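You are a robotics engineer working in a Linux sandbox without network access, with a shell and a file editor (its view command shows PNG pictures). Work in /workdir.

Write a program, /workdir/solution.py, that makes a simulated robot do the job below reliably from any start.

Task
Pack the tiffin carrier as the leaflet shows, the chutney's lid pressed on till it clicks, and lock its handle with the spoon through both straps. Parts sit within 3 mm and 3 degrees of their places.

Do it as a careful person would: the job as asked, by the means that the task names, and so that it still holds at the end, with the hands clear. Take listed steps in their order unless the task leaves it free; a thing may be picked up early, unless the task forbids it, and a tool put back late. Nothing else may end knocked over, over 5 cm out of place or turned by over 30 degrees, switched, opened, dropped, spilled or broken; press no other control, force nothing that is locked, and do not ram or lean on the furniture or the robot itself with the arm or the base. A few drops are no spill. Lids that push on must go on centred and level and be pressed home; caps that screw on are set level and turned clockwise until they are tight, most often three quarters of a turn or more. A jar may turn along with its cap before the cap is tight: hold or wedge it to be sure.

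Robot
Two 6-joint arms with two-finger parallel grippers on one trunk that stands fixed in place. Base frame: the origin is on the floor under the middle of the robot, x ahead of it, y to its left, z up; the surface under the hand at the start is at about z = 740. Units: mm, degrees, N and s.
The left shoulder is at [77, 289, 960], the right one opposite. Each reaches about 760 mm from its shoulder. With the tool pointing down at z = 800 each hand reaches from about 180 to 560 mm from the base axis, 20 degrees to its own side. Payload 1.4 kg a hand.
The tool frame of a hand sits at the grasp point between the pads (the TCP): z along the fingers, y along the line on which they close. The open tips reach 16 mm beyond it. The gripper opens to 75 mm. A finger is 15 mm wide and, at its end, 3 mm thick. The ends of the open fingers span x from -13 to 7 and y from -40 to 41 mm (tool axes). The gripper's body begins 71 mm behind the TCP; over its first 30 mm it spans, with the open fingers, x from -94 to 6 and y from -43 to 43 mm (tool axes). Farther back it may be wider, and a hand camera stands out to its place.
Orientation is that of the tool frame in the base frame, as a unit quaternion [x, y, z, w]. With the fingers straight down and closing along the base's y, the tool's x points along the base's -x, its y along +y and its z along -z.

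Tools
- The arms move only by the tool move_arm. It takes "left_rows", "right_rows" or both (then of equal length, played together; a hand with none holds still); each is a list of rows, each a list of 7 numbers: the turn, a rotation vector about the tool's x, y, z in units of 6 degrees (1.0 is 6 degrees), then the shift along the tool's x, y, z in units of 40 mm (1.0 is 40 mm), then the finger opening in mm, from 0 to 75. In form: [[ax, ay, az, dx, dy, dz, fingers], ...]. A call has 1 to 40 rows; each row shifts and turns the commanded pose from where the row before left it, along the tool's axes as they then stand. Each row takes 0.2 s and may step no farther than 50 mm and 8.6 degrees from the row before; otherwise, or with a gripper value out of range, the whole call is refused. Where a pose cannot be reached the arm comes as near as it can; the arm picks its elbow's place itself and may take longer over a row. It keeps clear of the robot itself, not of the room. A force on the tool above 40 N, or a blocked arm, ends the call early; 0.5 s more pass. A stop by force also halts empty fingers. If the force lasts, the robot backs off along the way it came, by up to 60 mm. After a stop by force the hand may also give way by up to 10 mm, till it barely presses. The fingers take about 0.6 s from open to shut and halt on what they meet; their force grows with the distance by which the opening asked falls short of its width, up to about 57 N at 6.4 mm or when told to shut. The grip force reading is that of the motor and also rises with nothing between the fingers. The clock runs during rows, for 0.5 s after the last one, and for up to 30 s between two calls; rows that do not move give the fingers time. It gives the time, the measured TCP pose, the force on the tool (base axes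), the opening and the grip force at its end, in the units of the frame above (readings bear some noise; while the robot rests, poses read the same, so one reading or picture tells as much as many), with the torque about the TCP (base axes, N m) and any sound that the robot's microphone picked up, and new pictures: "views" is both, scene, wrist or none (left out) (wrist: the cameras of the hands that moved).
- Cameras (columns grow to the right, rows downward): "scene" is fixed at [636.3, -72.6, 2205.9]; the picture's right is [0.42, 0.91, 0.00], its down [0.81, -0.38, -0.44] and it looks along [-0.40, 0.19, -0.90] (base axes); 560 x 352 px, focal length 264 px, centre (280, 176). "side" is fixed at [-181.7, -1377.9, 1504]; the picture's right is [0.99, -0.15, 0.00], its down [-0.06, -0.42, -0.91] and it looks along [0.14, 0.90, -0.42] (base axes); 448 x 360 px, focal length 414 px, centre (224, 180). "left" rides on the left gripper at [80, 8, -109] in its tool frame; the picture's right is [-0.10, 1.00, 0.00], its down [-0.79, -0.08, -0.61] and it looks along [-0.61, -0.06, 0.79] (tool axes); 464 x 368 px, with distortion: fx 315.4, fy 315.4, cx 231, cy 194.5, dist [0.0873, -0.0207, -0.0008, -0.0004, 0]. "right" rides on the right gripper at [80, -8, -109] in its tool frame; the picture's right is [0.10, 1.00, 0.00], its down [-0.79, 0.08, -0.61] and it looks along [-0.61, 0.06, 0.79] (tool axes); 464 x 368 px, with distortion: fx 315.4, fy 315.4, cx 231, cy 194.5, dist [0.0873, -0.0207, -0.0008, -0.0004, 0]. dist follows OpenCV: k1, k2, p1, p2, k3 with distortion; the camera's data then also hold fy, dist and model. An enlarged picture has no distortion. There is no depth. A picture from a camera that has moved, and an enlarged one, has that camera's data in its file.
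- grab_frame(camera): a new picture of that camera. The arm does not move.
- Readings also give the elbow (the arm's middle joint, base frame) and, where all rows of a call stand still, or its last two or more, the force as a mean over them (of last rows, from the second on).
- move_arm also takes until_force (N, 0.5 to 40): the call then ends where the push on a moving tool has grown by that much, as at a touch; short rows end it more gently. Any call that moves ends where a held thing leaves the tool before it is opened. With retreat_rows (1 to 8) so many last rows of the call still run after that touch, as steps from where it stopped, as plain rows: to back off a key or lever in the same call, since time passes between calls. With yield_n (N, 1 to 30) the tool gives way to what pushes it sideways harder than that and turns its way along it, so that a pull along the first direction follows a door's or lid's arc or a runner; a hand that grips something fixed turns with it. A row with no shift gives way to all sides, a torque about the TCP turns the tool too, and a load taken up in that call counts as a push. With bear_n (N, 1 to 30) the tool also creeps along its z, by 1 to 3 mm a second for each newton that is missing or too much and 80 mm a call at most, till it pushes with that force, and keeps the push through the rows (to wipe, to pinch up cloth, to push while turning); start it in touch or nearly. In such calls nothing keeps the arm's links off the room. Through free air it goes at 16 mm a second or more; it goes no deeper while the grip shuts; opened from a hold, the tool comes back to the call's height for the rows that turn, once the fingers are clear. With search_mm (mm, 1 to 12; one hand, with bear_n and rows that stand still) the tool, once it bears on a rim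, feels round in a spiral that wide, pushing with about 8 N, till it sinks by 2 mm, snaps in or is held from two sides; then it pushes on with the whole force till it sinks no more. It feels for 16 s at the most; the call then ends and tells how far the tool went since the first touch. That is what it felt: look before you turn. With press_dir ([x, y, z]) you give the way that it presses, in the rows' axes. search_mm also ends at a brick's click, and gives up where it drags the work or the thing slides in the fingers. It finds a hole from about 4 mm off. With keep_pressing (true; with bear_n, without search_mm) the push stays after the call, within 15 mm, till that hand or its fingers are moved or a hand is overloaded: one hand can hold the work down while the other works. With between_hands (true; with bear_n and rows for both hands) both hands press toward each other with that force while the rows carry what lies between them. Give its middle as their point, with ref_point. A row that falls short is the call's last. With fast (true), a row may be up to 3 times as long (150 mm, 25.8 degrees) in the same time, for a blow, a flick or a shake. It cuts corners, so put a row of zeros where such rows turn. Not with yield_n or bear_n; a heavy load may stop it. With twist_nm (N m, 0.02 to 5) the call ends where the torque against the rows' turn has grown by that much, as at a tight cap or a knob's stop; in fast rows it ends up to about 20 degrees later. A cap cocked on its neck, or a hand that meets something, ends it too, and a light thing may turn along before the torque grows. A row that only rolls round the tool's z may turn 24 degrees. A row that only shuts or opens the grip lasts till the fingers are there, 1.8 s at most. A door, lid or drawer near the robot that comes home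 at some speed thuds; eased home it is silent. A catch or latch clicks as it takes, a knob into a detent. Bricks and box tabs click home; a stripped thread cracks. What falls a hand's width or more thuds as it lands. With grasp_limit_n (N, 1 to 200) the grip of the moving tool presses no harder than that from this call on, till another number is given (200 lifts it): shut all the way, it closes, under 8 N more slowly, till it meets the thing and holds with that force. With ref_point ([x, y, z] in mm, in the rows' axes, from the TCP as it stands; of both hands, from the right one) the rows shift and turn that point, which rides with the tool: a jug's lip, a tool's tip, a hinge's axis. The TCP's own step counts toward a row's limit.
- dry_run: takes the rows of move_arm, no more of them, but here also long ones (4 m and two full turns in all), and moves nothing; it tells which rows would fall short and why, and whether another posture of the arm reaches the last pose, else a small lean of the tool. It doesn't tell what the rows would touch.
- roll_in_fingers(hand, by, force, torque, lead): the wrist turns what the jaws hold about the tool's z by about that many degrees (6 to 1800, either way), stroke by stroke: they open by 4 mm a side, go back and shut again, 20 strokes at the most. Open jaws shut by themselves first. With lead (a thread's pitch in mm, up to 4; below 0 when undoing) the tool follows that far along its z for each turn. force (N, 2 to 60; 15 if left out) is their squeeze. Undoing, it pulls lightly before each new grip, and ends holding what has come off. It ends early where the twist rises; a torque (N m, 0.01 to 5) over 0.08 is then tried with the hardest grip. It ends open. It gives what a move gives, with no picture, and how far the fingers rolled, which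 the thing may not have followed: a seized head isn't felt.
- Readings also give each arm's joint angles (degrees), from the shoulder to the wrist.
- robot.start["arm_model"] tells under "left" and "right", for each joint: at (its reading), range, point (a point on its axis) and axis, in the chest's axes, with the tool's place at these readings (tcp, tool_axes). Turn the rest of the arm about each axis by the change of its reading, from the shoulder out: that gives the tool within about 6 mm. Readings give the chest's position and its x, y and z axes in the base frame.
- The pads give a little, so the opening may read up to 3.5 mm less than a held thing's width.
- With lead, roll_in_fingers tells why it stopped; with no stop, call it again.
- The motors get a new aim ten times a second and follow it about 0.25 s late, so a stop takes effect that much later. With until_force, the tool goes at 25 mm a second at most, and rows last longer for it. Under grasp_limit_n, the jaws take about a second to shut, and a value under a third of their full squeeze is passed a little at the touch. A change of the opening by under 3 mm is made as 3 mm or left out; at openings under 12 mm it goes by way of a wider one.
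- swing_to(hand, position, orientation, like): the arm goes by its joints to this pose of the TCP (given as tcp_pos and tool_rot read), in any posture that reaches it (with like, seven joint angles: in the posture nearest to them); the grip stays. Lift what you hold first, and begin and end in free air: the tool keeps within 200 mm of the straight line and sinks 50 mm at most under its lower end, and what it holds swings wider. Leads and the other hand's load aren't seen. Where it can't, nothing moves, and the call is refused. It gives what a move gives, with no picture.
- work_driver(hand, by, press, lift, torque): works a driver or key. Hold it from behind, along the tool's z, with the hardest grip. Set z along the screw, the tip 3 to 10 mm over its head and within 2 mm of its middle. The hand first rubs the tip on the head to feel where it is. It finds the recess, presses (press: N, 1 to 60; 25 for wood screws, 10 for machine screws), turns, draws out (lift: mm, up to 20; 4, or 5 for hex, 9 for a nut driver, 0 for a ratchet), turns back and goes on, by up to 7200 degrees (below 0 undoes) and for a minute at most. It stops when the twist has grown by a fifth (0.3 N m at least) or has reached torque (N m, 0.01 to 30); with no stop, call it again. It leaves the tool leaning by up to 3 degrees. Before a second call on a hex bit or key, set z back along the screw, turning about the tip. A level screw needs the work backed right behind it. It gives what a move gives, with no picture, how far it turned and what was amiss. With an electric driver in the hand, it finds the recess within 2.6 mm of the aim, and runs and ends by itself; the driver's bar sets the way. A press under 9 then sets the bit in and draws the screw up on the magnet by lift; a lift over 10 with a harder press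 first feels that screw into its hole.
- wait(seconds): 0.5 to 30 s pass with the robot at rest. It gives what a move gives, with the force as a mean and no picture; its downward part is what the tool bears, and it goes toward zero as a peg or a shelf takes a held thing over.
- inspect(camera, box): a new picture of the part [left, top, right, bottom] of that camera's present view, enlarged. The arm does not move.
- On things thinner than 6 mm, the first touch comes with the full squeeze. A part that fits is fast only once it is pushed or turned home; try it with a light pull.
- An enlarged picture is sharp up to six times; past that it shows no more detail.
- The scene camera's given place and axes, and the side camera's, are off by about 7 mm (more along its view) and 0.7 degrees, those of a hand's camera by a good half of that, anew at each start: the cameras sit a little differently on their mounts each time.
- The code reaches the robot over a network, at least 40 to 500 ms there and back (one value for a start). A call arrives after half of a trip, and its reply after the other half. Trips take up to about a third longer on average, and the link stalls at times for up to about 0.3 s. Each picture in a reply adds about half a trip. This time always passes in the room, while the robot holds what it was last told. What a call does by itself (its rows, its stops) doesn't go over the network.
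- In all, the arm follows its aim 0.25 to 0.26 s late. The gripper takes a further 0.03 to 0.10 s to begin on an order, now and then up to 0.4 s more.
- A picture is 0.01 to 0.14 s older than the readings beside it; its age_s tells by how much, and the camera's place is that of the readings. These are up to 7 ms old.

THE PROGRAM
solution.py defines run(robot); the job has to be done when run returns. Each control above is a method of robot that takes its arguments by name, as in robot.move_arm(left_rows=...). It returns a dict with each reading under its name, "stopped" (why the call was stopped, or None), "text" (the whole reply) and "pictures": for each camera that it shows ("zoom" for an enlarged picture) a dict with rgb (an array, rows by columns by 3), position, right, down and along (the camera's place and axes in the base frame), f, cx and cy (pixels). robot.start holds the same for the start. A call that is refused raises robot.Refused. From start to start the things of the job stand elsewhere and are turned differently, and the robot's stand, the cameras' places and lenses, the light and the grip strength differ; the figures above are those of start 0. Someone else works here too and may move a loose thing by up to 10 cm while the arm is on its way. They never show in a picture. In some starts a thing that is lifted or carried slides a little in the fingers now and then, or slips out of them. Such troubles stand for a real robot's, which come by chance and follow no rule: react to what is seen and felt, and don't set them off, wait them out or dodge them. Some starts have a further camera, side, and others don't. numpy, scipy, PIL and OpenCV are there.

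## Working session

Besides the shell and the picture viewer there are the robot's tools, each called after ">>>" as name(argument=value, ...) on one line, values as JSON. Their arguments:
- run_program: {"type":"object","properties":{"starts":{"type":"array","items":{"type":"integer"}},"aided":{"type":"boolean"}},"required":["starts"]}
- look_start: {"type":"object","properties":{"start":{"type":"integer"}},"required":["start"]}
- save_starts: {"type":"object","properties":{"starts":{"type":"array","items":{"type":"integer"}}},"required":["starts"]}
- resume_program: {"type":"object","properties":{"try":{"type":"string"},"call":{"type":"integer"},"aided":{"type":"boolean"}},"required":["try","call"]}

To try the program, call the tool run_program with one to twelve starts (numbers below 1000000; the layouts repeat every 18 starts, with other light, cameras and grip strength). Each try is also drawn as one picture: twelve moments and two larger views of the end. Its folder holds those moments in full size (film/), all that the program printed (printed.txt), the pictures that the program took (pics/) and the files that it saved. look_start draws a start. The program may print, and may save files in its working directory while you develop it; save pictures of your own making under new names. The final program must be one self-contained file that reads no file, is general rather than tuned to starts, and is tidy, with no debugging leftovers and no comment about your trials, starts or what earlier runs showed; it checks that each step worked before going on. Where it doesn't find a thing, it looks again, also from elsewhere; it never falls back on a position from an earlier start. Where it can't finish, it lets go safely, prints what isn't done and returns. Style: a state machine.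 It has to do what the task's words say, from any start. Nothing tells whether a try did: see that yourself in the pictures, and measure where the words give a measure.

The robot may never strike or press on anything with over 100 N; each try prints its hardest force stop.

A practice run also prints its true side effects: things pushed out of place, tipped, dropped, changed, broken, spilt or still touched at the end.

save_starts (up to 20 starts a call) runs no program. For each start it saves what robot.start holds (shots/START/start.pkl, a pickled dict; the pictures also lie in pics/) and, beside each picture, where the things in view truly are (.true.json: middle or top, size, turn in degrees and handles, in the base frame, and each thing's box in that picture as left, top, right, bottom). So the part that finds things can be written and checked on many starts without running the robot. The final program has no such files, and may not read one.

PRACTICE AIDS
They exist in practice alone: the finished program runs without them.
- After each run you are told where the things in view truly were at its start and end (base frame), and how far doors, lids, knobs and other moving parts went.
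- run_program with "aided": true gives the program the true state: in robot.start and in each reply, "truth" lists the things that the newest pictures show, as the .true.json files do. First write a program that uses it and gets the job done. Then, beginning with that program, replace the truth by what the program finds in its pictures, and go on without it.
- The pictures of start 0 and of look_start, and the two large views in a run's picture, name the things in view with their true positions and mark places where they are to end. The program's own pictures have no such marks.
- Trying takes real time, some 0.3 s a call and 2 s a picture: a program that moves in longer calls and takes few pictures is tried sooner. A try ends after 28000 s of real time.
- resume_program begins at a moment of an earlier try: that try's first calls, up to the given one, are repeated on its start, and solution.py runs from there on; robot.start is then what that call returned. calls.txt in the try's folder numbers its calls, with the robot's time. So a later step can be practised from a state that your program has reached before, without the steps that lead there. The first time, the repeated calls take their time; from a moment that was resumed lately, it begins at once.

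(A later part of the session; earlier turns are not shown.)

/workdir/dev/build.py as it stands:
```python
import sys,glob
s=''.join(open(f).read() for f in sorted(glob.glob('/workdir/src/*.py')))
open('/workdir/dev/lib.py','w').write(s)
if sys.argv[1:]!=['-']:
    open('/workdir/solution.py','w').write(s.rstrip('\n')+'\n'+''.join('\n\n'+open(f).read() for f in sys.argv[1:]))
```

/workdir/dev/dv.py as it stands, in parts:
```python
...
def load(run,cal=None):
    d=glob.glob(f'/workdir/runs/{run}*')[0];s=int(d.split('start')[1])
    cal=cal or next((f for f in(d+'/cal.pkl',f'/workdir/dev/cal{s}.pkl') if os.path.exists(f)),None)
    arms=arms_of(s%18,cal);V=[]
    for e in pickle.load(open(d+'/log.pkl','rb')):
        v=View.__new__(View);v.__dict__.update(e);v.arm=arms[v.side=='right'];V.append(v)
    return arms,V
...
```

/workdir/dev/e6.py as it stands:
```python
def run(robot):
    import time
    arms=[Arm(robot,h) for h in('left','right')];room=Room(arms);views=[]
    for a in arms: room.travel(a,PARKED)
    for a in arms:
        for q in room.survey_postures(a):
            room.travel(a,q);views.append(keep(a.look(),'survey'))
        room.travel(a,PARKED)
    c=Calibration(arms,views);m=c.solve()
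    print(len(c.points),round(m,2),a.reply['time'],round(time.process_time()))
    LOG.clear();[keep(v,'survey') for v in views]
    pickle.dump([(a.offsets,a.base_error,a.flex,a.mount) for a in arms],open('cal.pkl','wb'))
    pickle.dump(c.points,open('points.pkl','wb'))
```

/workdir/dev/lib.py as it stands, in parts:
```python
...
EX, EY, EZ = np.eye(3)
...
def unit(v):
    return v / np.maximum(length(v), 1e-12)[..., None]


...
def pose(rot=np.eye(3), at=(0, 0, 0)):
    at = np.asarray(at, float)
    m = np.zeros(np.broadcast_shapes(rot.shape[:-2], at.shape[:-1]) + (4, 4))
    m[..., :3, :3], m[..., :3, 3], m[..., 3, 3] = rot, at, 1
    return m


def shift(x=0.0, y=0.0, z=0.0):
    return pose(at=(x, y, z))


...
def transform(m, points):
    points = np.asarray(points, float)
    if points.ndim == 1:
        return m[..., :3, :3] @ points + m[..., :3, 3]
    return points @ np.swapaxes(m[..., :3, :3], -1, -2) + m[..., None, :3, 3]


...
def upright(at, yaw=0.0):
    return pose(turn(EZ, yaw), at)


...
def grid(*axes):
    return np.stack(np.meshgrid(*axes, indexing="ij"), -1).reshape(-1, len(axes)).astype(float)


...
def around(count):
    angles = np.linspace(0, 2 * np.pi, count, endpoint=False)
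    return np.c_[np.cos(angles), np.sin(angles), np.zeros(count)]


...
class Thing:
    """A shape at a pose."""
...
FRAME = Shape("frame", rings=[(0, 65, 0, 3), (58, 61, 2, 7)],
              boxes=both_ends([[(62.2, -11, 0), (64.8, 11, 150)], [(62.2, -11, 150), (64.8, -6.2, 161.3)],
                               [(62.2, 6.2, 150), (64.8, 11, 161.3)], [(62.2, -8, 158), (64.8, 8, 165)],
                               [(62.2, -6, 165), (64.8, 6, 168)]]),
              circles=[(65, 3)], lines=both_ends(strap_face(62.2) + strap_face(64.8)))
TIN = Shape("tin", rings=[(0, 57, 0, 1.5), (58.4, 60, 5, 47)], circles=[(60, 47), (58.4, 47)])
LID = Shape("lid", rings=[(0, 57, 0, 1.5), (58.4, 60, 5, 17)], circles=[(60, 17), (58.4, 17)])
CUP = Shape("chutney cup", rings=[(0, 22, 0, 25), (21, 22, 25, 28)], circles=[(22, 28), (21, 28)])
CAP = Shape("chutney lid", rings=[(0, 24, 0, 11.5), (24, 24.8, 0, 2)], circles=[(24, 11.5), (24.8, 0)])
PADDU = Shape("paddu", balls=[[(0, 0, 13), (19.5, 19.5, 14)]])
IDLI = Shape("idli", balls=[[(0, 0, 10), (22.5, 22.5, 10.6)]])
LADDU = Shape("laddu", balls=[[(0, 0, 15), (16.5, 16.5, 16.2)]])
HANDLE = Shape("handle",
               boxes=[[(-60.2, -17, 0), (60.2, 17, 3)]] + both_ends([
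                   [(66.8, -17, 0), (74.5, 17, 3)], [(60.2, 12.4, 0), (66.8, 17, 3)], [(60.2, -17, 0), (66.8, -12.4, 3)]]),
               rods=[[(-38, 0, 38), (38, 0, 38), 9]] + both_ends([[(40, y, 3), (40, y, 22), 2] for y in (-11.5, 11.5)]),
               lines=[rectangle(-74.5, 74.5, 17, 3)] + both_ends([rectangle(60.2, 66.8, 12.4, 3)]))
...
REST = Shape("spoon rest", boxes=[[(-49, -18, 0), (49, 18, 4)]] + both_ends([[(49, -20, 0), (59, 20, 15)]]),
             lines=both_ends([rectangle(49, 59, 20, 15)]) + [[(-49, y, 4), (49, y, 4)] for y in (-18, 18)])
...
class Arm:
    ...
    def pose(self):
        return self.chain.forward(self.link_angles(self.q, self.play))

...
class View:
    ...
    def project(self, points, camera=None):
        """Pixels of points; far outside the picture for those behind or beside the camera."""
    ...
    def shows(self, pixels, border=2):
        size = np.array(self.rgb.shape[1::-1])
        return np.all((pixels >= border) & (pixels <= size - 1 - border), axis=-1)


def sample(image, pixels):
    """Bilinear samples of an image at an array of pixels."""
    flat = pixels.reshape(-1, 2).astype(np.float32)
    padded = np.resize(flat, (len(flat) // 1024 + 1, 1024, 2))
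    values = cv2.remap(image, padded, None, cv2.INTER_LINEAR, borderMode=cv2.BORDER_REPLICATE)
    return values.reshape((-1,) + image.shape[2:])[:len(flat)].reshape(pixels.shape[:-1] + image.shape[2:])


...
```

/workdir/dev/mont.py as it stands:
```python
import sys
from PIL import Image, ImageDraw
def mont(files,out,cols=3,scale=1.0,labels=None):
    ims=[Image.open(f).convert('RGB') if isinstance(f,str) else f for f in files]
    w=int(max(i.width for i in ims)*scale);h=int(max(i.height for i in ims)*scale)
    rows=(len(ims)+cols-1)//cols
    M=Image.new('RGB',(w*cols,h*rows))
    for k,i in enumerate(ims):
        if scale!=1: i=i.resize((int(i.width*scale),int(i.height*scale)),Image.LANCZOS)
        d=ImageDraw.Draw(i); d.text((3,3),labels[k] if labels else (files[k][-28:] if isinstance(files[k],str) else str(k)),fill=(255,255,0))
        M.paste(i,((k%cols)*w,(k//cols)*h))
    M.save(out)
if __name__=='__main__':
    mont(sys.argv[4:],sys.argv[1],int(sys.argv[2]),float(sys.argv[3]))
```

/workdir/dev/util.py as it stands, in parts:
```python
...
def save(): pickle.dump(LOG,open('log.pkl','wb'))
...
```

>>> run_program(starts=[3,4,8,11,13,14,17])

```text
start 3: the program ran to its end; ended at 191 s after 104 calls; force stops 0; side effects: none; picture: runs/012_start3/film.png
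truly, at the start (base frame, mm): carrier frame middle [479.0, -60.0, 824.0], turned -101.0 degrees; tiffin tin middle [347.0, 101.0, 763.0], turned 86.0 degrees; tiffin tin middle [327.0, 260.0, 763.0], turned 80.0 degrees; tiffin tin middle [497.0, 312.0, 763.0], turned 102.0 degrees; shallow tiffin lid middle [502.0, 133.0, 748.0], turned 83.0 degrees; fried paddu dumpling middle [377.0, -216.0, 757.0], turned -18.0 degrees; fried paddu dumpling middle [376.0, -307.0, 757.0], turned -94.0 degrees; fried paddu dumpling middle [314.0, -379.0, 757.0], turned -13.0 degrees; fried paddu dumpling middle [394.0, -446.0, 753.0], turned 131.0 degrees; small idli middle [361.0, -111.0, 750.0], turned 1.0 degrees; small idli middle [394.0, -382.0, 754.0], turned 98.0 degrees; small idli middle [515.0, -195.0, 754.0], turned 161.0 degrees; boondi laddu middle [593.0, -413.0, 755.0], turned -156.0 degrees; boondi laddu middle [516.0, -404.0, 759.0], turned 54.0 degrees; chutney cup middle [321.0, -33.0, 754.0], turned -24.0 degrees; carrier handle middle [662.0, 201.0, 763.0], turned -86.0 degrees
truly, at the end (base frame, mm): carrier frame middle [479.0, -60.0, 824.0], turned -101.0 degrees; tiffin tin middle [347.0, 101.0, 763.0], turned 86.0 degrees; tiffin tin middle [327.0, 260.0, 763.0], turned 80.0 degrees; tiffin tin middle [497.0, 312.0, 763.0], turned 102.0 degrees; shallow tiffin lid middle [502.0, 133.0, 748.0], turned 83.0 degrees; fried paddu dumpling middle [377.0, -216.0, 757.0], turned -18.0 degrees; fried paddu dumpling middle [376.0, -307.0, 757.0], turned -94.0 degrees; fried paddu dumpling middle [314.0, -379.0, 757.0], turned -13.0 degrees; fried paddu dumpling middle [394.0, -446.0, 753.0], turned 131.0 degrees; small idli middle [361.0, -111.0, 750.0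], turned 1.0 degrees; small idli middle [394.0, -382.0, 754.0], turned 98.0 degrees; small idli middle [515.0, -195.0, 754.0], turned 161.0 degrees; boondi laddu middle [593.0, -413.0, 755.0], turned -156.0 degrees; boondi laddu middle [516.0, -404.0, 759.0], turned 54.0 degrees; chutney cup middle [321.0, -33.0, 754.0], turned -24.0 degrees; carrier handle middle [662.0, 201.0, 763.0], turned -86.0 degrees
1572 0.24 190.8 13

start 4: the program ran to its end; ended at 187 s after 104 calls; force stops 0; side effects: none; picture: runs/012_start4/film.png
truly, at the start (base frame, mm): carrier frame middle [466.0, 66.0, 824.0], turned -92.0 degrees; tiffin tin middle [351.0, 227.0, 763.0], turned 95.0 degrees; tiffin tin middle [341.0, 396.0, 763.0], turned 100.0 degrees; tiffin tin middle [508.0, 407.0, 763.0], turned 79.0 degrees; shallow tiffin lid middle [521.0, 228.0, 748.0], turned 96.0 degrees; fried paddu dumpling middle [340.0, -53.0, 755.0], turned -58.0 degrees; fried paddu dumpling middle [508.0, -262.0, 757.0], turned 59.0 degrees; fried paddu dumpling middle [328.0, -300.0, 757.0], turned -14.0 degrees; fried paddu dumpling middle [412.0, -64.0, 757.0], turned 44.0 degrees; small idli middle [423.0, -252.0, 754.0], turned 85.0 degrees; small idli middle [401.0, -320.0, 754.0], turned -83.0 degrees; small idli middle [487.0, -110.0, 754.0], turned 138.0 degrees; boondi laddu middle [489.0, -190.0, 759.0], turned 175.0 degrees; boondi laddu middle [598.0, -298.0, 755.0], turned 101.0 degrees; chutney cup middle [637.0, 7.0, 754.0], turned 81.0 degrees; carrier handle middle [646.0, 257.0, 763.0], turned 83.0 degrees
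truly, at the end (base frame, mm): carrier frame middle [466.0, 66.0, 824.0], turned -92.0 degrees; tiffin tin middle [351.0, 227.0, 763.0], turned 95.0 degrees; tiffin tin middle [341.0, 396.0, 763.0], turned 100.0 degrees; tiffin tin middle [508.0, 407.0, 763.0], turned 79.0 degrees; shallow tiffin lid middle [521.0, 228.0, 748.0], turned 96.0 degrees; fried paddu dumpling middle [340.0, -53.0, 755.0], turned -58.0 degrees; fried paddu dumpling middle [508.0, -262.0, 757.0], turned 59.0 degrees; fried paddu dumpling middle [328.0, -300.0, 757.0], turned -14.0 degrees; fried paddu dumpling middle [412.0, -64.0, 757.0], turned 44.0 degrees; small idli middle [423.0, -252.0, 754.0], turned 85.0 degrees; small idli middle [401.0, -320.0, 754.0], turned -83.0 degrees; small idli middle [487.0, -110.0, 754.0], turned 138.0 degrees; boondi laddu middle [489.0, -190.0, 759.0], turned 175.0 degrees; boondi laddu middle [598.0, -298.0, 755.0], turned 101.0 degrees; chutney cup middle [637.0, 7.0, 754.0], turned 81.0 degrees; carrier handle middle [646.0, 257.0, 763.0], turned 83.0 degrees
1302 0.25 186.9 12

start 8: the program ran to its end; ended at 200 s after 103 calls; force stops 0; side effects: none; picture: runs/012_start8/film.png
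truly, at the start (base frame, mm): carrier frame middle [452.0, 80.0, 824.0], turned -93.0 degrees; tiffin tin middle [279.0, 251.0, 763.0], turned 104.0 degrees; tiffin tin middle [299.0, 444.0, 763.0], turned 68.0 degrees; tiffin tin middle [516.0, 524.0, 763.0], turned -7.0 degrees; shallow tiffin lid middle [484.0, 283.0, 748.0], turned 101.0 degrees; fried paddu dumpling middle [314.0, -15.0, 757.0], turned 147.0 degrees; fried paddu dumpling middle [305.0, -156.0, 757.0], turned 90.0 degrees; fried paddu dumpling middle [548.0, -241.0, 753.0], turned 8.0 degrees; fried paddu dumpling middle [614.0, 139.0, 753.0], turned 90.0 degrees; small idli middle [380.0, -143.0, 754.0], turned 63.0 degrees; small idli middle [465.0, -213.0, 754.0], turned -2.0 degrees; small idli middle [460.0, -32.0, 754.0], turned 109.0 degrees; boondi laddu middle [460.0, -143.0, 759.0], turned 174.0 degrees; boondi laddu middle [642.0, -224.0, 755.0], turned 76.0 degrees; chutney cup middle [305.0, 135.0, 754.0], turned -178.0 degrees; carrier handle middle [688.0, 378.0, 763.0], turned 0.0 degrees
truly, at the end (base frame, mm): carrier frame middle [452.0, 80.0, 824.0], turned -93.0 degrees; tiffin tin middle [279.0, 251.0, 763.0], turned 104.0 degrees; tiffin tin middle [299.0, 444.0, 763.0], turned 68.0 degrees; tiffin tin middle [516.0, 524.0, 763.0], turned -7.0 degrees; shallow tiffin lid middle [484.0, 283.0, 748.0], turned 101.0 degrees; fried paddu dumpling middle [314.0, -15.0, 757.0], turned 147.0 degrees; fried paddu dumpling middle [305.0, -156.0, 757.0], turned 90.0 degrees; fried paddu dumpling middle [548.0, -241.0, 753.0], turned 8.0 degrees; fried paddu dumpling middle [614.0, 139.0, 753.0], turned 90.0 degrees; small idli middle [380.0, -143.0, 754.0], turned 63.0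 degrees; small idli middle [465.0, -213.0, 754.0], turned -2.0 degrees; small idli middle [460.0, -32.0, 754.0], turned 109.0 degrees; boondi laddu middle [460.0, -143.0, 759.0], turned 174.0 degrees; boondi laddu middle [642.0, -224.0, 755.0], turned 76.0 degrees; chutney cup middle [305.0, 135.0, 754.0], turned -178.0 degrees; carrier handle middle [688.0, 378.0, 763.0], turned 0.0 degrees
1350 0.28 199.6 14

start 11: the program ran to its end; ended at 212 s after 101 calls; force stops 0; side effects: none; picture: runs/012_start11/film.png
truly, at the start (base frame, mm): carrier frame middle [500.0, 10.0, 824.0], turned -108.0 degrees; tiffin tin middle [339.0, 142.0, 763.0], turned 89.0 degrees; tiffin tin middle [355.0, 292.0, 763.0], turned 80.0 degrees; tiffin tin middle [512.0, 355.0, 763.0], turned 83.0 degrees; shallow tiffin lid middle [550.0, 193.0, 748.0], turned 108.0 degrees; fried paddu dumpling middle [323.0, -156.0, 757.0], turned -84.0 degrees; fried paddu dumpling middle [323.0, -236.0, 757.0], turned -47.0 degrees; fried paddu dumpling middle [324.0, -316.0, 757.0], turned -10.0 degrees; fried paddu dumpling middle [504.0, -356.0, 757.0], turned -35.0 degrees; small idli middle [472.0, -132.0, 754.0], turned -61.0 degrees; small idli middle [417.0, -336.0, 754.0], turned -125.0 degrees; small idli middle [634.0, -354.0, 750.0], turned 63.0 degrees; boondi laddu middle [483.0, -235.0, 759.0], turned 175.0 degrees; boondi laddu middle [365.0, -67.0, 756.0], turned -62.0 degrees; chutney cup middle [294.0, 25.0, 754.0], turned 84.0 degrees; carrier handle middle [727.0, 256.0, 763.0], turned 6.0 degrees
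truly, at the end (base frame, mm): carrier frame middle [500.0, 10.0, 824.0], turned -108.0 degrees; tiffin tin middle [339.0, 142.0, 763.0], turned 89.0 degrees; tiffin tin middle [355.0, 292.0, 763.0], turned 80.0 degrees; tiffin tin middle [512.0, 355.0, 763.0], turned 83.0 degrees; shallow tiffin lid middle [550.0, 193.0, 748.0], turned 108.0 degrees; fried paddu dumpling middle [323.0, -156.0, 757.0], turned -84.0 degrees; fried paddu dumpling middle [323.0, -236.0, 757.0], turned -47.0 degrees; fried paddu dumpling middle [324.0, -316.0, 757.0], turned -10.0 degrees; fried paddu dumpling middle [504.0, -356.0, 757.0], turned -35.0 degrees; small idli middle [472.0, -132.0, 754.0], turned -61.0 degrees; small idli middle [417.0, -336.0, 754.0], turned -125.0 degrees; small idli middle [634.0, -354.0, 750.0], turned 63.0 degrees; boondi laddu middle [483.0, -235.0, 759.0], turned 175.0 degrees; boondi laddu middle [365.0, -67.0, 756.0], turned -62.0 degrees; chutney cup middle [294.0, 25.0, 754.0], turned 84.0 degrees; carrier handle middle [727.0, 256.0, 763.0], turned 6.0 degrees
1517 0.21 212.4 12

start 13: the program ran to its end; ended at 205 s after 103 calls; force stops 0; side effects: none; picture: runs/012_start13/film.png
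truly, at the start (base frame, mm): carrier frame middle [446.0, 111.0, 824.0], turned -111.0 degrees; tiffin tin middle [271.0, 255.0, 763.0], turned 91.0 degrees; tiffin tin middle [276.0, 402.0, 763.0], turned 95.0 degrees; tiffin tin middle [444.0, 423.0, 763.0], turned 97.0 degrees; shallow tiffin lid middle [437.0, 273.0, 748.0], turned 87.0 degrees; fried paddu dumpling middle [296.0, -102.0, 757.0], turned 91.0 degrees; fried paddu dumpling middle [297.0, -179.0, 757.0], turned -119.0 degrees; fried paddu dumpling middle [314.0, -256.0, 757.0], turned -91.0 degrees; fried paddu dumpling middle [380.0, -23.0, 757.0], turned -146.0 degrees; small idli middle [575.0, -272.0, 750.0], turned 57.0 degrees; small idli middle [390.0, -251.0, 754.0], turned 56.0 degrees; small idli middle [584.0, 183.0, 750.0], turned 91.0 degrees; boondi laddu middle [451.0, -149.0, 759.0], turned 174.0 degrees; boondi laddu middle [476.0, -297.0, 755.0], turned -179.0 degrees; chutney cup middle [297.0, 154.0, 754.0], turned 80.0 degrees; carrier handle middle [638.0, 393.0, 763.0], turned 60.0 degrees
truly, at the end (base frame, mm): carrier frame middle [446.0, 111.0, 824.0], turned -111.0 degrees; tiffin tin middle [271.0, 255.0, 763.0], turned 91.0 degrees; tiffin tin middle [276.0, 402.0, 763.0], turned 95.0 degrees; tiffin tin middle [444.0, 423.0, 763.0], turned 97.0 degrees; shallow tiffin lid middle [437.0, 273.0, 748.0], turned 87.0 degrees; fried paddu dumpling middle [296.0, -102.0, 757.0], turned 91.0 degrees; fried paddu dumpling middle [297.0, -179.0, 757.0], turned -119.0 degrees; fried paddu dumpling middle [314.0, -256.0, 757.0], turned -91.0 degrees; fried paddu dumpling middle [380.0, -23.0, 757.0], turned -146.0 degrees; small idli middle [575.0, -272.0, 750.0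], turned 57.0 degrees; small idli middle [390.0, -251.0, 754.0], turned 56.0 degrees; small idli middle [584.0, 183.0, 750.0], turned 91.0 degrees; boondi laddu middle [451.0, -149.0, 759.0], turned 174.0 degrees; boondi laddu middle [476.0, -297.0, 755.0], turned -179.0 degrees; chutney cup middle [297.0, 154.0, 754.0], turned 80.0 degrees; carrier handle middle [638.0, 393.0, 763.0], turned 60.0 degrees
1244 0.25 204.5 13

start 14: the program crashed; ended at 176 s after 88 calls; force stops 0; side effects: none; picture: runs/012_start14/film.png
truly, at the start (base frame, mm): carrier frame middle [413.0, 13.0, 824.0], turned -29.0 degrees; tiffin tin middle [298.0, 207.0, 763.0], turned 102.0 degrees; tiffin tin middle [352.0, 429.0, 763.0], turned -118.0 degrees; tiffin tin middle [637.0, 369.0, 763.0], turned 122.0 degrees; shallow tiffin lid middle [465.0, 207.0, 748.0], turned -15.0 degrees; fried paddu dumpling middle [296.0, -115.0, 757.0], turned -87.0 degrees; fried paddu dumpling middle [383.0, -311.0, 757.0], turned -175.0 degrees; fried paddu dumpling middle [307.0, -298.0, 757.0], turned -82.0 degrees; fried paddu dumpling middle [376.0, -118.0, 757.0], turned 24.0 degrees; small idli middle [372.0, -198.0, 754.0], turned 61.0 degrees; small idli middle [566.0, -302.0, 750.0], turned 26.0 degrees; small idli middle [456.0, -121.0, 754.0], turned 135.0 degrees; boondi laddu middle [452.0, -201.0, 759.0], turned 172.0 degrees; boondi laddu middle [442.0, -328.0, 759.0], turned 75.0 degrees; chutney cup middle [261.0, 71.0, 754.0], turned 86.0 degrees; carrier handle middle [607.0, 94.0, 763.0], turned 93.0 degrees
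truly, at the end (base frame, mm): carrier frame middle [413.0, 13.0, 824.0], turned -29.0 degrees; tiffin tin middle [298.0, 207.0, 763.0], turned 102.0 degrees; tiffin tin middle [352.0, 429.0, 763.0], turned -118.0 degrees; tiffin tin middle [637.0, 369.0, 763.0], turned 122.0 degrees; shallow tiffin lid middle [465.0, 207.0, 748.0], turned -15.0 degrees; fried paddu dumpling middle [296.0, -115.0, 757.0], turned -87.0 degrees; fried paddu dumpling middle [383.0, -311.0, 757.0], turned -175.0 degrees; fried paddu dumpling middle [307.0, -298.0, 757.0], turned -82.0 degrees; fried paddu dumpling middle [376.0, -118.0, 757.0], turned 24.0 degrees; small idli middle [372.0, -198.0, 754.0], turned 61.0 degrees; small idli middle [566.0, -302.0, 750.0], turned 26.0 degrees; small idli middle [456.0, -121.0, 754.0], turned 135.0 degrees; boondi laddu middle [452.0, -201.0, 759.0], turned 172.0 degrees; boondi laddu middle [442.0, -328.0, 759.0], turned 75.0 degrees; chutney cup middle [261.0, 71.0, 754.0], turned 86.0 degrees; carrier handle middle [607.0, 94.0, 763.0], turned 93.0 degrees
Traceback (most recent call last):
  File "solution.py", line 1058, in run
    try: _run(robot)
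         ~~~~^^^^^^^
  File "solution.py", line 1047, in run
    room.travel(a,q);views.append(keep(a.look(),'survey'))
    ~~~~~~~~~~~^^^^^
  File "solution.py", line 979, in travel
    raise Setback("the %s arm was stopped: %s" % (arm.side, arm.reply["stopped"]))
<run_path>.Setback: the right arm was stopped: None

start 17: the program ran to its end; ended at 259 s after 104 calls; force stops 0; side effects: none; picture: runs/012_start17/film.png
truly, at the start (base frame, mm): carrier frame middle [422.0, 87.0, 824.0], turned -94.0 degrees; tiffin tin middle [266.0, 261.0, 763.0], turned 91.0 degrees; tiffin tin middle [291.0, 405.0, 763.0], turned 91.0 degrees; tiffin tin middle [449.0, 458.0, 763.0], turned 94.0 degrees; shallow tiffin lid middle [461.0, 271.0, 748.0], turned 83.0 degrees; fried paddu dumpling middle [287.0, -29.0, 757.0], turned -131.0 degrees; fried paddu dumpling middle [276.0, -133.0, 757.0], turned -50.0 degrees; fried paddu dumpling middle [273.0, -212.0, 757.0], turned -13.0 degrees; fried paddu dumpling middle [414.0, -281.0, 754.0], turned 71.0 degrees; small idli middle [361.0, -92.0, 754.0], turned 110.0 degrees; small idli middle [488.0, -266.0, 753.0], turned -63.0 degrees; small idli middle [458.0, -36.0, 754.0], turned -90.0 degrees; boondi laddu middle [436.0, -138.0, 759.0], turned 172.0 degrees; boondi laddu middle [642.0, -189.0, 755.0], turned 147.0 degrees; chutney cup middle [559.0, 86.0, 754.0], turned -67.0 degrees; carrier handle middle [581.0, 433.0, 763.0], turned -102.0 degrees
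truly, at the end (base frame, mm): carrier frame middle [422.0, 87.0, 824.0], turned -94.0 degrees; tiffin tin middle [266.0, 261.0, 763.0], turned 91.0 degrees; tiffin tin middle [291.0, 405.0, 763.0], turned 91.0 degrees; tiffin tin middle [449.0, 458.0, 763.0], turned 94.0 degrees; shallow tiffin lid middle [461.0, 271.0, 748.0], turned 83.0 degrees; fried paddu dumpling middle [287.0, -29.0, 757.0], turned -131.0 degrees; fried paddu dumpling middle [276.0, -133.0, 757.0], turned -50.0 degrees; fried paddu dumpling middle [273.0, -212.0, 757.0], turned -13.0 degrees; fried paddu dumpling middle [414.0, -281.0, 754.0], turned 71.0 degrees; small idli middle [361.0, -92.0, 754.0], turned 110.0 degrees; small idli middle [488.0, -266.0, 753.0], turned -63.0 degrees; small idli middle [458.0, -36.0, 754.0], turned -90.0 degrees; boondi laddu middle [436.0, -138.0, 759.0], turned 172.0 degrees; boondi laddu middle [642.0, -189.0, 755.0], turned 147.0 degrees; chutney cup middle [559.0, 86.0, 754.0], turned -67.0 degrees; carrier handle middle [581.0, 433.0, 763.0], turned -102.0 degrees
1316 0.25 258.6 12
```

```bash
cd /workdir && cat > dev/wrap.py <<'E'
_run=run
CALLS=[]
class Spy:
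    def __init__(s,r): s.r=r;s.start=r.start;s.Refused=r.Refused
    def __getattr__(s,n):
        def f(**k):
            o=getattr(s.r,n)(**k);CALLS.append((n,k,{a:b for a,b in o.items() if a!='pictures'}));return o
        return f
def run(robot):
    try: _run(Spy(robot))
    finally: save();pickle.dump(CALLS,open('calls.pkl','wb'))
E
python3 dev/build.py dev/util.py dev/e6.py dev/wrap.py
```

```text
(no output)
```

>>> run_program(starts=[14])

```text
start 14: the program crashed; ended at 176 s after 88 calls; force stops 0; side effects: none; picture: runs/013_start14/film.png
truly, at the start (base frame, mm): carrier frame middle [413.0, 13.0, 824.0], turned -29.0 degrees; tiffin tin middle [298.0, 207.0, 763.0], turned 102.0 degrees; tiffin tin middle [352.0, 429.0, 763.0], turned -118.0 degrees; tiffin tin middle [637.0, 369.0, 763.0], turned 122.0 degrees; shallow tiffin lid middle [465.0, 207.0, 748.0], turned -15.0 degrees; fried paddu dumpling middle [296.0, -115.0, 757.0], turned -87.0 degrees; fried paddu dumpling middle [383.0, -311.0, 757.0], turned -175.0 degrees; fried paddu dumpling middle [307.0, -298.0, 757.0], turned -82.0 degrees; fried paddu dumpling middle [376.0, -118.0, 757.0], turned 24.0 degrees; small idli middle [372.0, -198.0, 754.0], turned 61.0 degrees; small idli middle [566.0, -302.0, 750.0], turned 26.0 degrees; small idli middle [456.0, -121.0, 754.0], turned 135.0 degrees; boondi laddu middle [452.0, -201.0, 759.0], turned 172.0 degrees; boondi laddu middle [442.0, -328.0, 759.0], turned 75.0 degrees; chutney cup middle [261.0, 71.0, 754.0], turned 86.0 degrees; carrier handle middle [607.0, 94.0, 763.0], turned 93.0 degrees
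truly, at the end (base frame, mm): carrier frame middle [413.0, 13.0, 824.0], turned -29.0 degrees; tiffin tin middle [298.0, 207.0, 763.0], turned 102.0 degrees; tiffin tin middle [352.0, 429.0, 763.0], turned -118.0 degrees; tiffin tin middle [637.0, 369.0, 763.0], turned 122.0 degrees; shallow tiffin lid middle [465.0, 207.0, 748.0], turned -15.0 degrees; fried paddu dumpling middle [296.0, -115.0, 757.0], turned -87.0 degrees; fried paddu dumpling middle [383.0, -311.0, 757.0], turned -175.0 degrees; fried paddu dumpling middle [307.0, -298.0, 757.0], turned -82.0 degrees; fried paddu dumpling middle [376.0, -118.0, 757.0], turned 24.0 degrees; small idli middle [372.0, -198.0, 754.0], turned 61.0 degrees; small idli middle [566.0, -302.0, 750.0], turned 26.0 degrees; small idli middle [456.0, -121.0, 754.0], turned 135.0 degrees; boondi laddu middle [452.0, -201.0, 759.0], turned 172.0 degrees; boondi laddu middle [442.0, -328.0, 759.0], turned 75.0 degrees; chutney cup middle [261.0, 71.0, 754.0], turned 86.0 degrees; carrier handle middle [607.0, 94.0, 763.0], turned 93.0 degrees
Traceback (most recent call last):
  File "solution.py", line 1065, in run
    try: _run(Spy(robot))
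         ~~~~^^^^^^^^^^^^
  File "solution.py", line 1047, in run
    room.travel(a,q);views.append(keep(a.look(),'survey'))
    ~~~~~~~~~~~^^^^^
  File "solution.py", line 979, in travel
    raise Setback("the %s arm was stopped: %s" % (arm.side, arm.reply["stopped"]))
<run_path>.Setback: the right arm was stopped: None
```

```bash
cd /workdir && python3 -c "
import pickle
C=pickle.load(open('runs/013_start14/calls.pkl','rb'))
print(C[-1][2]['text'][:1200]);print(C[-1][2].keys(),len(C[-1][1]['right_rows']),C[-3][2]['right_joint angles'])
"
```

```text
time: 175.6
left_tcp_pos: [355.2, 436.2, 1111.0]
left_tool_rot: [-0.203, 0.917, 0.073, 0.336]
left_force: [-2.0, -2.4, -3.0]
left_wrist_torque: [-0.05, -0.06, 0.02]
left_gripper_width: 75.0
left_finger_force: 0.1
left_joint angles: [-24.8, -10.2, 0.0, 89.9, 60.1, 90.0, 0.2]
left_elbow: [36.1, 289.0, 1220.1]
right_tcp_pos: [177.5, -229.8, 995.1]
right_tool_rot: [-0.071, 0.934, 0.304, 0.172]
right_force: [-1.3, 1.9, -2.0]
right_wrist_torque: [-0.06, -0.02, 0.02]
right_gripper_width: 75.0
right_finger_force: 0.1
right_joint angles: [-13.6, -38.8, 0.0, 132.5, 76.5, 50.1, -18.8]
right_elbow: [-81.0, -266.1, 1166.0]
right hand out of reach, approached as far as the arm can: row 3 (row 3: the arm would meet the robot's body; short by 5.0 mm and 5.0 degrees)
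right joints allow a turn about the tool's z of: [0.0, -120.0]
chest position: [0.2, -0.1, 959.9]
chest axes: [[1.0, 0.0, 0.0], [0.0, 1.0, 0.0], [0.0, 0.0, 1.0]]Traceback (most recent call last):
  File "<string>", line 4, in <module>
    print(C[-1][2]['text'][:1200]);print(C[-1][2].keys(),len(C[-1][1]['right_rows']),C[-3][2]['right_joint angles'])
                                                                                     ~~~~~~~~^^^^^^^^^^^^^^^^^^^^^^
KeyError: 'right_joint angles'
```

```bash
cd /workdir/dev && export OMP_NUM_THREADS=1 OPENBLAS_NUM_THREADS=1 && cat >> dv.py <<'E'
import json
SURV={0:'011_start0',7:'011_start7',**{s:f'012_start{s}' for s in(3,4,8,11,13,17)}}
def truth(s):
    seen={}
    for f in glob.glob(f'/workdir/shots/{s%18}/pics/*.true.json'):
        for t in json.load(open(f))['things']: seen[tuple(t['centre'])]=t
    K=dict(frame=FRAME,tin=TIN,lid=LID,dumpling=PADDU,idli=IDLI,laddu=LADDU,cup=CUP,handle=HANDLE)
    return [Thing(K[t['name'].split()[-1]],upright(np.array(t['centre'])-[0,0,t['size'][2]/2],t['yaw'])) for t in seen.values()]
E
cat > m1.py <<'E'
from dv import *
S={}
for s,r in SURV.items():
    arms,V=load(r);T=truth(s);print(s,len(T),end=' ')
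    P=grid(np.arange(250,650,10),np.arange(-300,500,10),[740])
    for a in arms:
        vs=[v for v in V if v.arm is a];cs=[]
        for v in vs:
            u=v.project(P);cs.append(sample(v.smooth,u)[v.shows(u)&(sample(v.free,u)>.99)])
        tab=np.median(np.vstack(cs),0);print(tab.round(),end=' ')
        for t in T+([Thing(CAP,shift(264,1,740)),Thing(REST,shift(571,-72,729))] if s==0 else [Thing(CAP,shift(356,159,740))] if s==7 else []):
            pts=transform(t.pose,around(12)*(5 if t.shape is HANDLE else 11)+EZ*(3 if t.shape in(TIN,LID,FRAME) else t.shape.top-3))
            for v in vs:
                u=v.project(pts)
                if (v.shows(u)&(sample(v.free,u)>.99)).all() and unit(v.pose[:3,3]-pts[0])[2]>.6:
                    c=np.log(np.median(sample(v.smooth,u),0)/tab);S.setdefault(t.shape.name,[]).append([c[0]-c[1],c[2]-c[1],c[1]])
    print()
for k,x in S.items(): print(k,len(x),*np.percentile(x,[2,10,50,90,98],axis=0).T)
E
python3 m1.py
```

```text
0 16 [65. 80. 82.] [62. 77. 76.] 
7 16 [64. 76. 75.] [70. 81. 79.] 
3 16 [75. 91. 90.] [ 78. 106. 108.] 
4 16 [79. 96. 93.] [ 87. 103.  93.] 
8 16 [66. 80. 76.] [72. 91. 84.] 
11 16 [66. 81. 83.] [64. 83. 79.] 
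13 16 [73. 87. 82.] [66. 79. 69.] 
17 16 [62. 79. 79.] [58. 75. 71.] 
frame 80 [0.07 0.11 0.16 0.22 0.27] [-0.02 -0.01  0.05  0.11  0.14] [0.03 0.29 0.58 1.12 1.15]
tin 127 [0.1  0.11 0.13 0.21 0.24] [-0.02  0.    0.06  0.1   0.15] [0.1  0.23 0.75 1.08 1.16]
lid 73 [0.11 0.11 0.14 0.19 0.28] [-0.02  0.01  0.05  0.1   0.12] [0.35 0.4  0.64 1.02 1.16]
paddu 195 [0.52 0.58 0.65 0.69 0.7 ] [-0.7  -0.64 -0.51 -0.4  -0.35] [-0.75 -0.56 -0.37 -0.24 -0.17]
idli 180 [0.12 0.15 0.18 0.2  0.2 ] [-0.01  0.    0.04  0.07  0.08] [0.34 0.59 0.75 0.86 0.91]
laddu 118 [0.28 0.35 0.42 0.46 0.48] [-1.81 -1.54 -1.26 -0.87 -0.54] [0.11 0.18 0.34 0.47 0.54]
chutney cup 55 [-0.15 -0.14 -0.12 -0.09 -0.07] [-1.02 -0.97 -0.9  -0.74 -0.56] [0.1  0.16 0.29 0.41 0.45]
handle 70 [0.06 0.09 0.12 0.15 0.17] [0.03 0.04 0.07 0.11 0.12] [-0.79 -0.67 -0.45 -0.32 -0.24]
chutney lid 8 [-0.8  -0.8  -0.69 -0.45 -0.4 ] [-0.52 -0.51 -0.46 -0.32 -0.3 ] [0.35 0.37 0.46 0.59 0.61]
spoon rest 13 [0.38 0.43 0.48 0.51 0.52] [-0.35 -0.31 -0.22 -0.13 -0.06] [-0.65 -0.63 -0.47 -0.33 -0.14]
```

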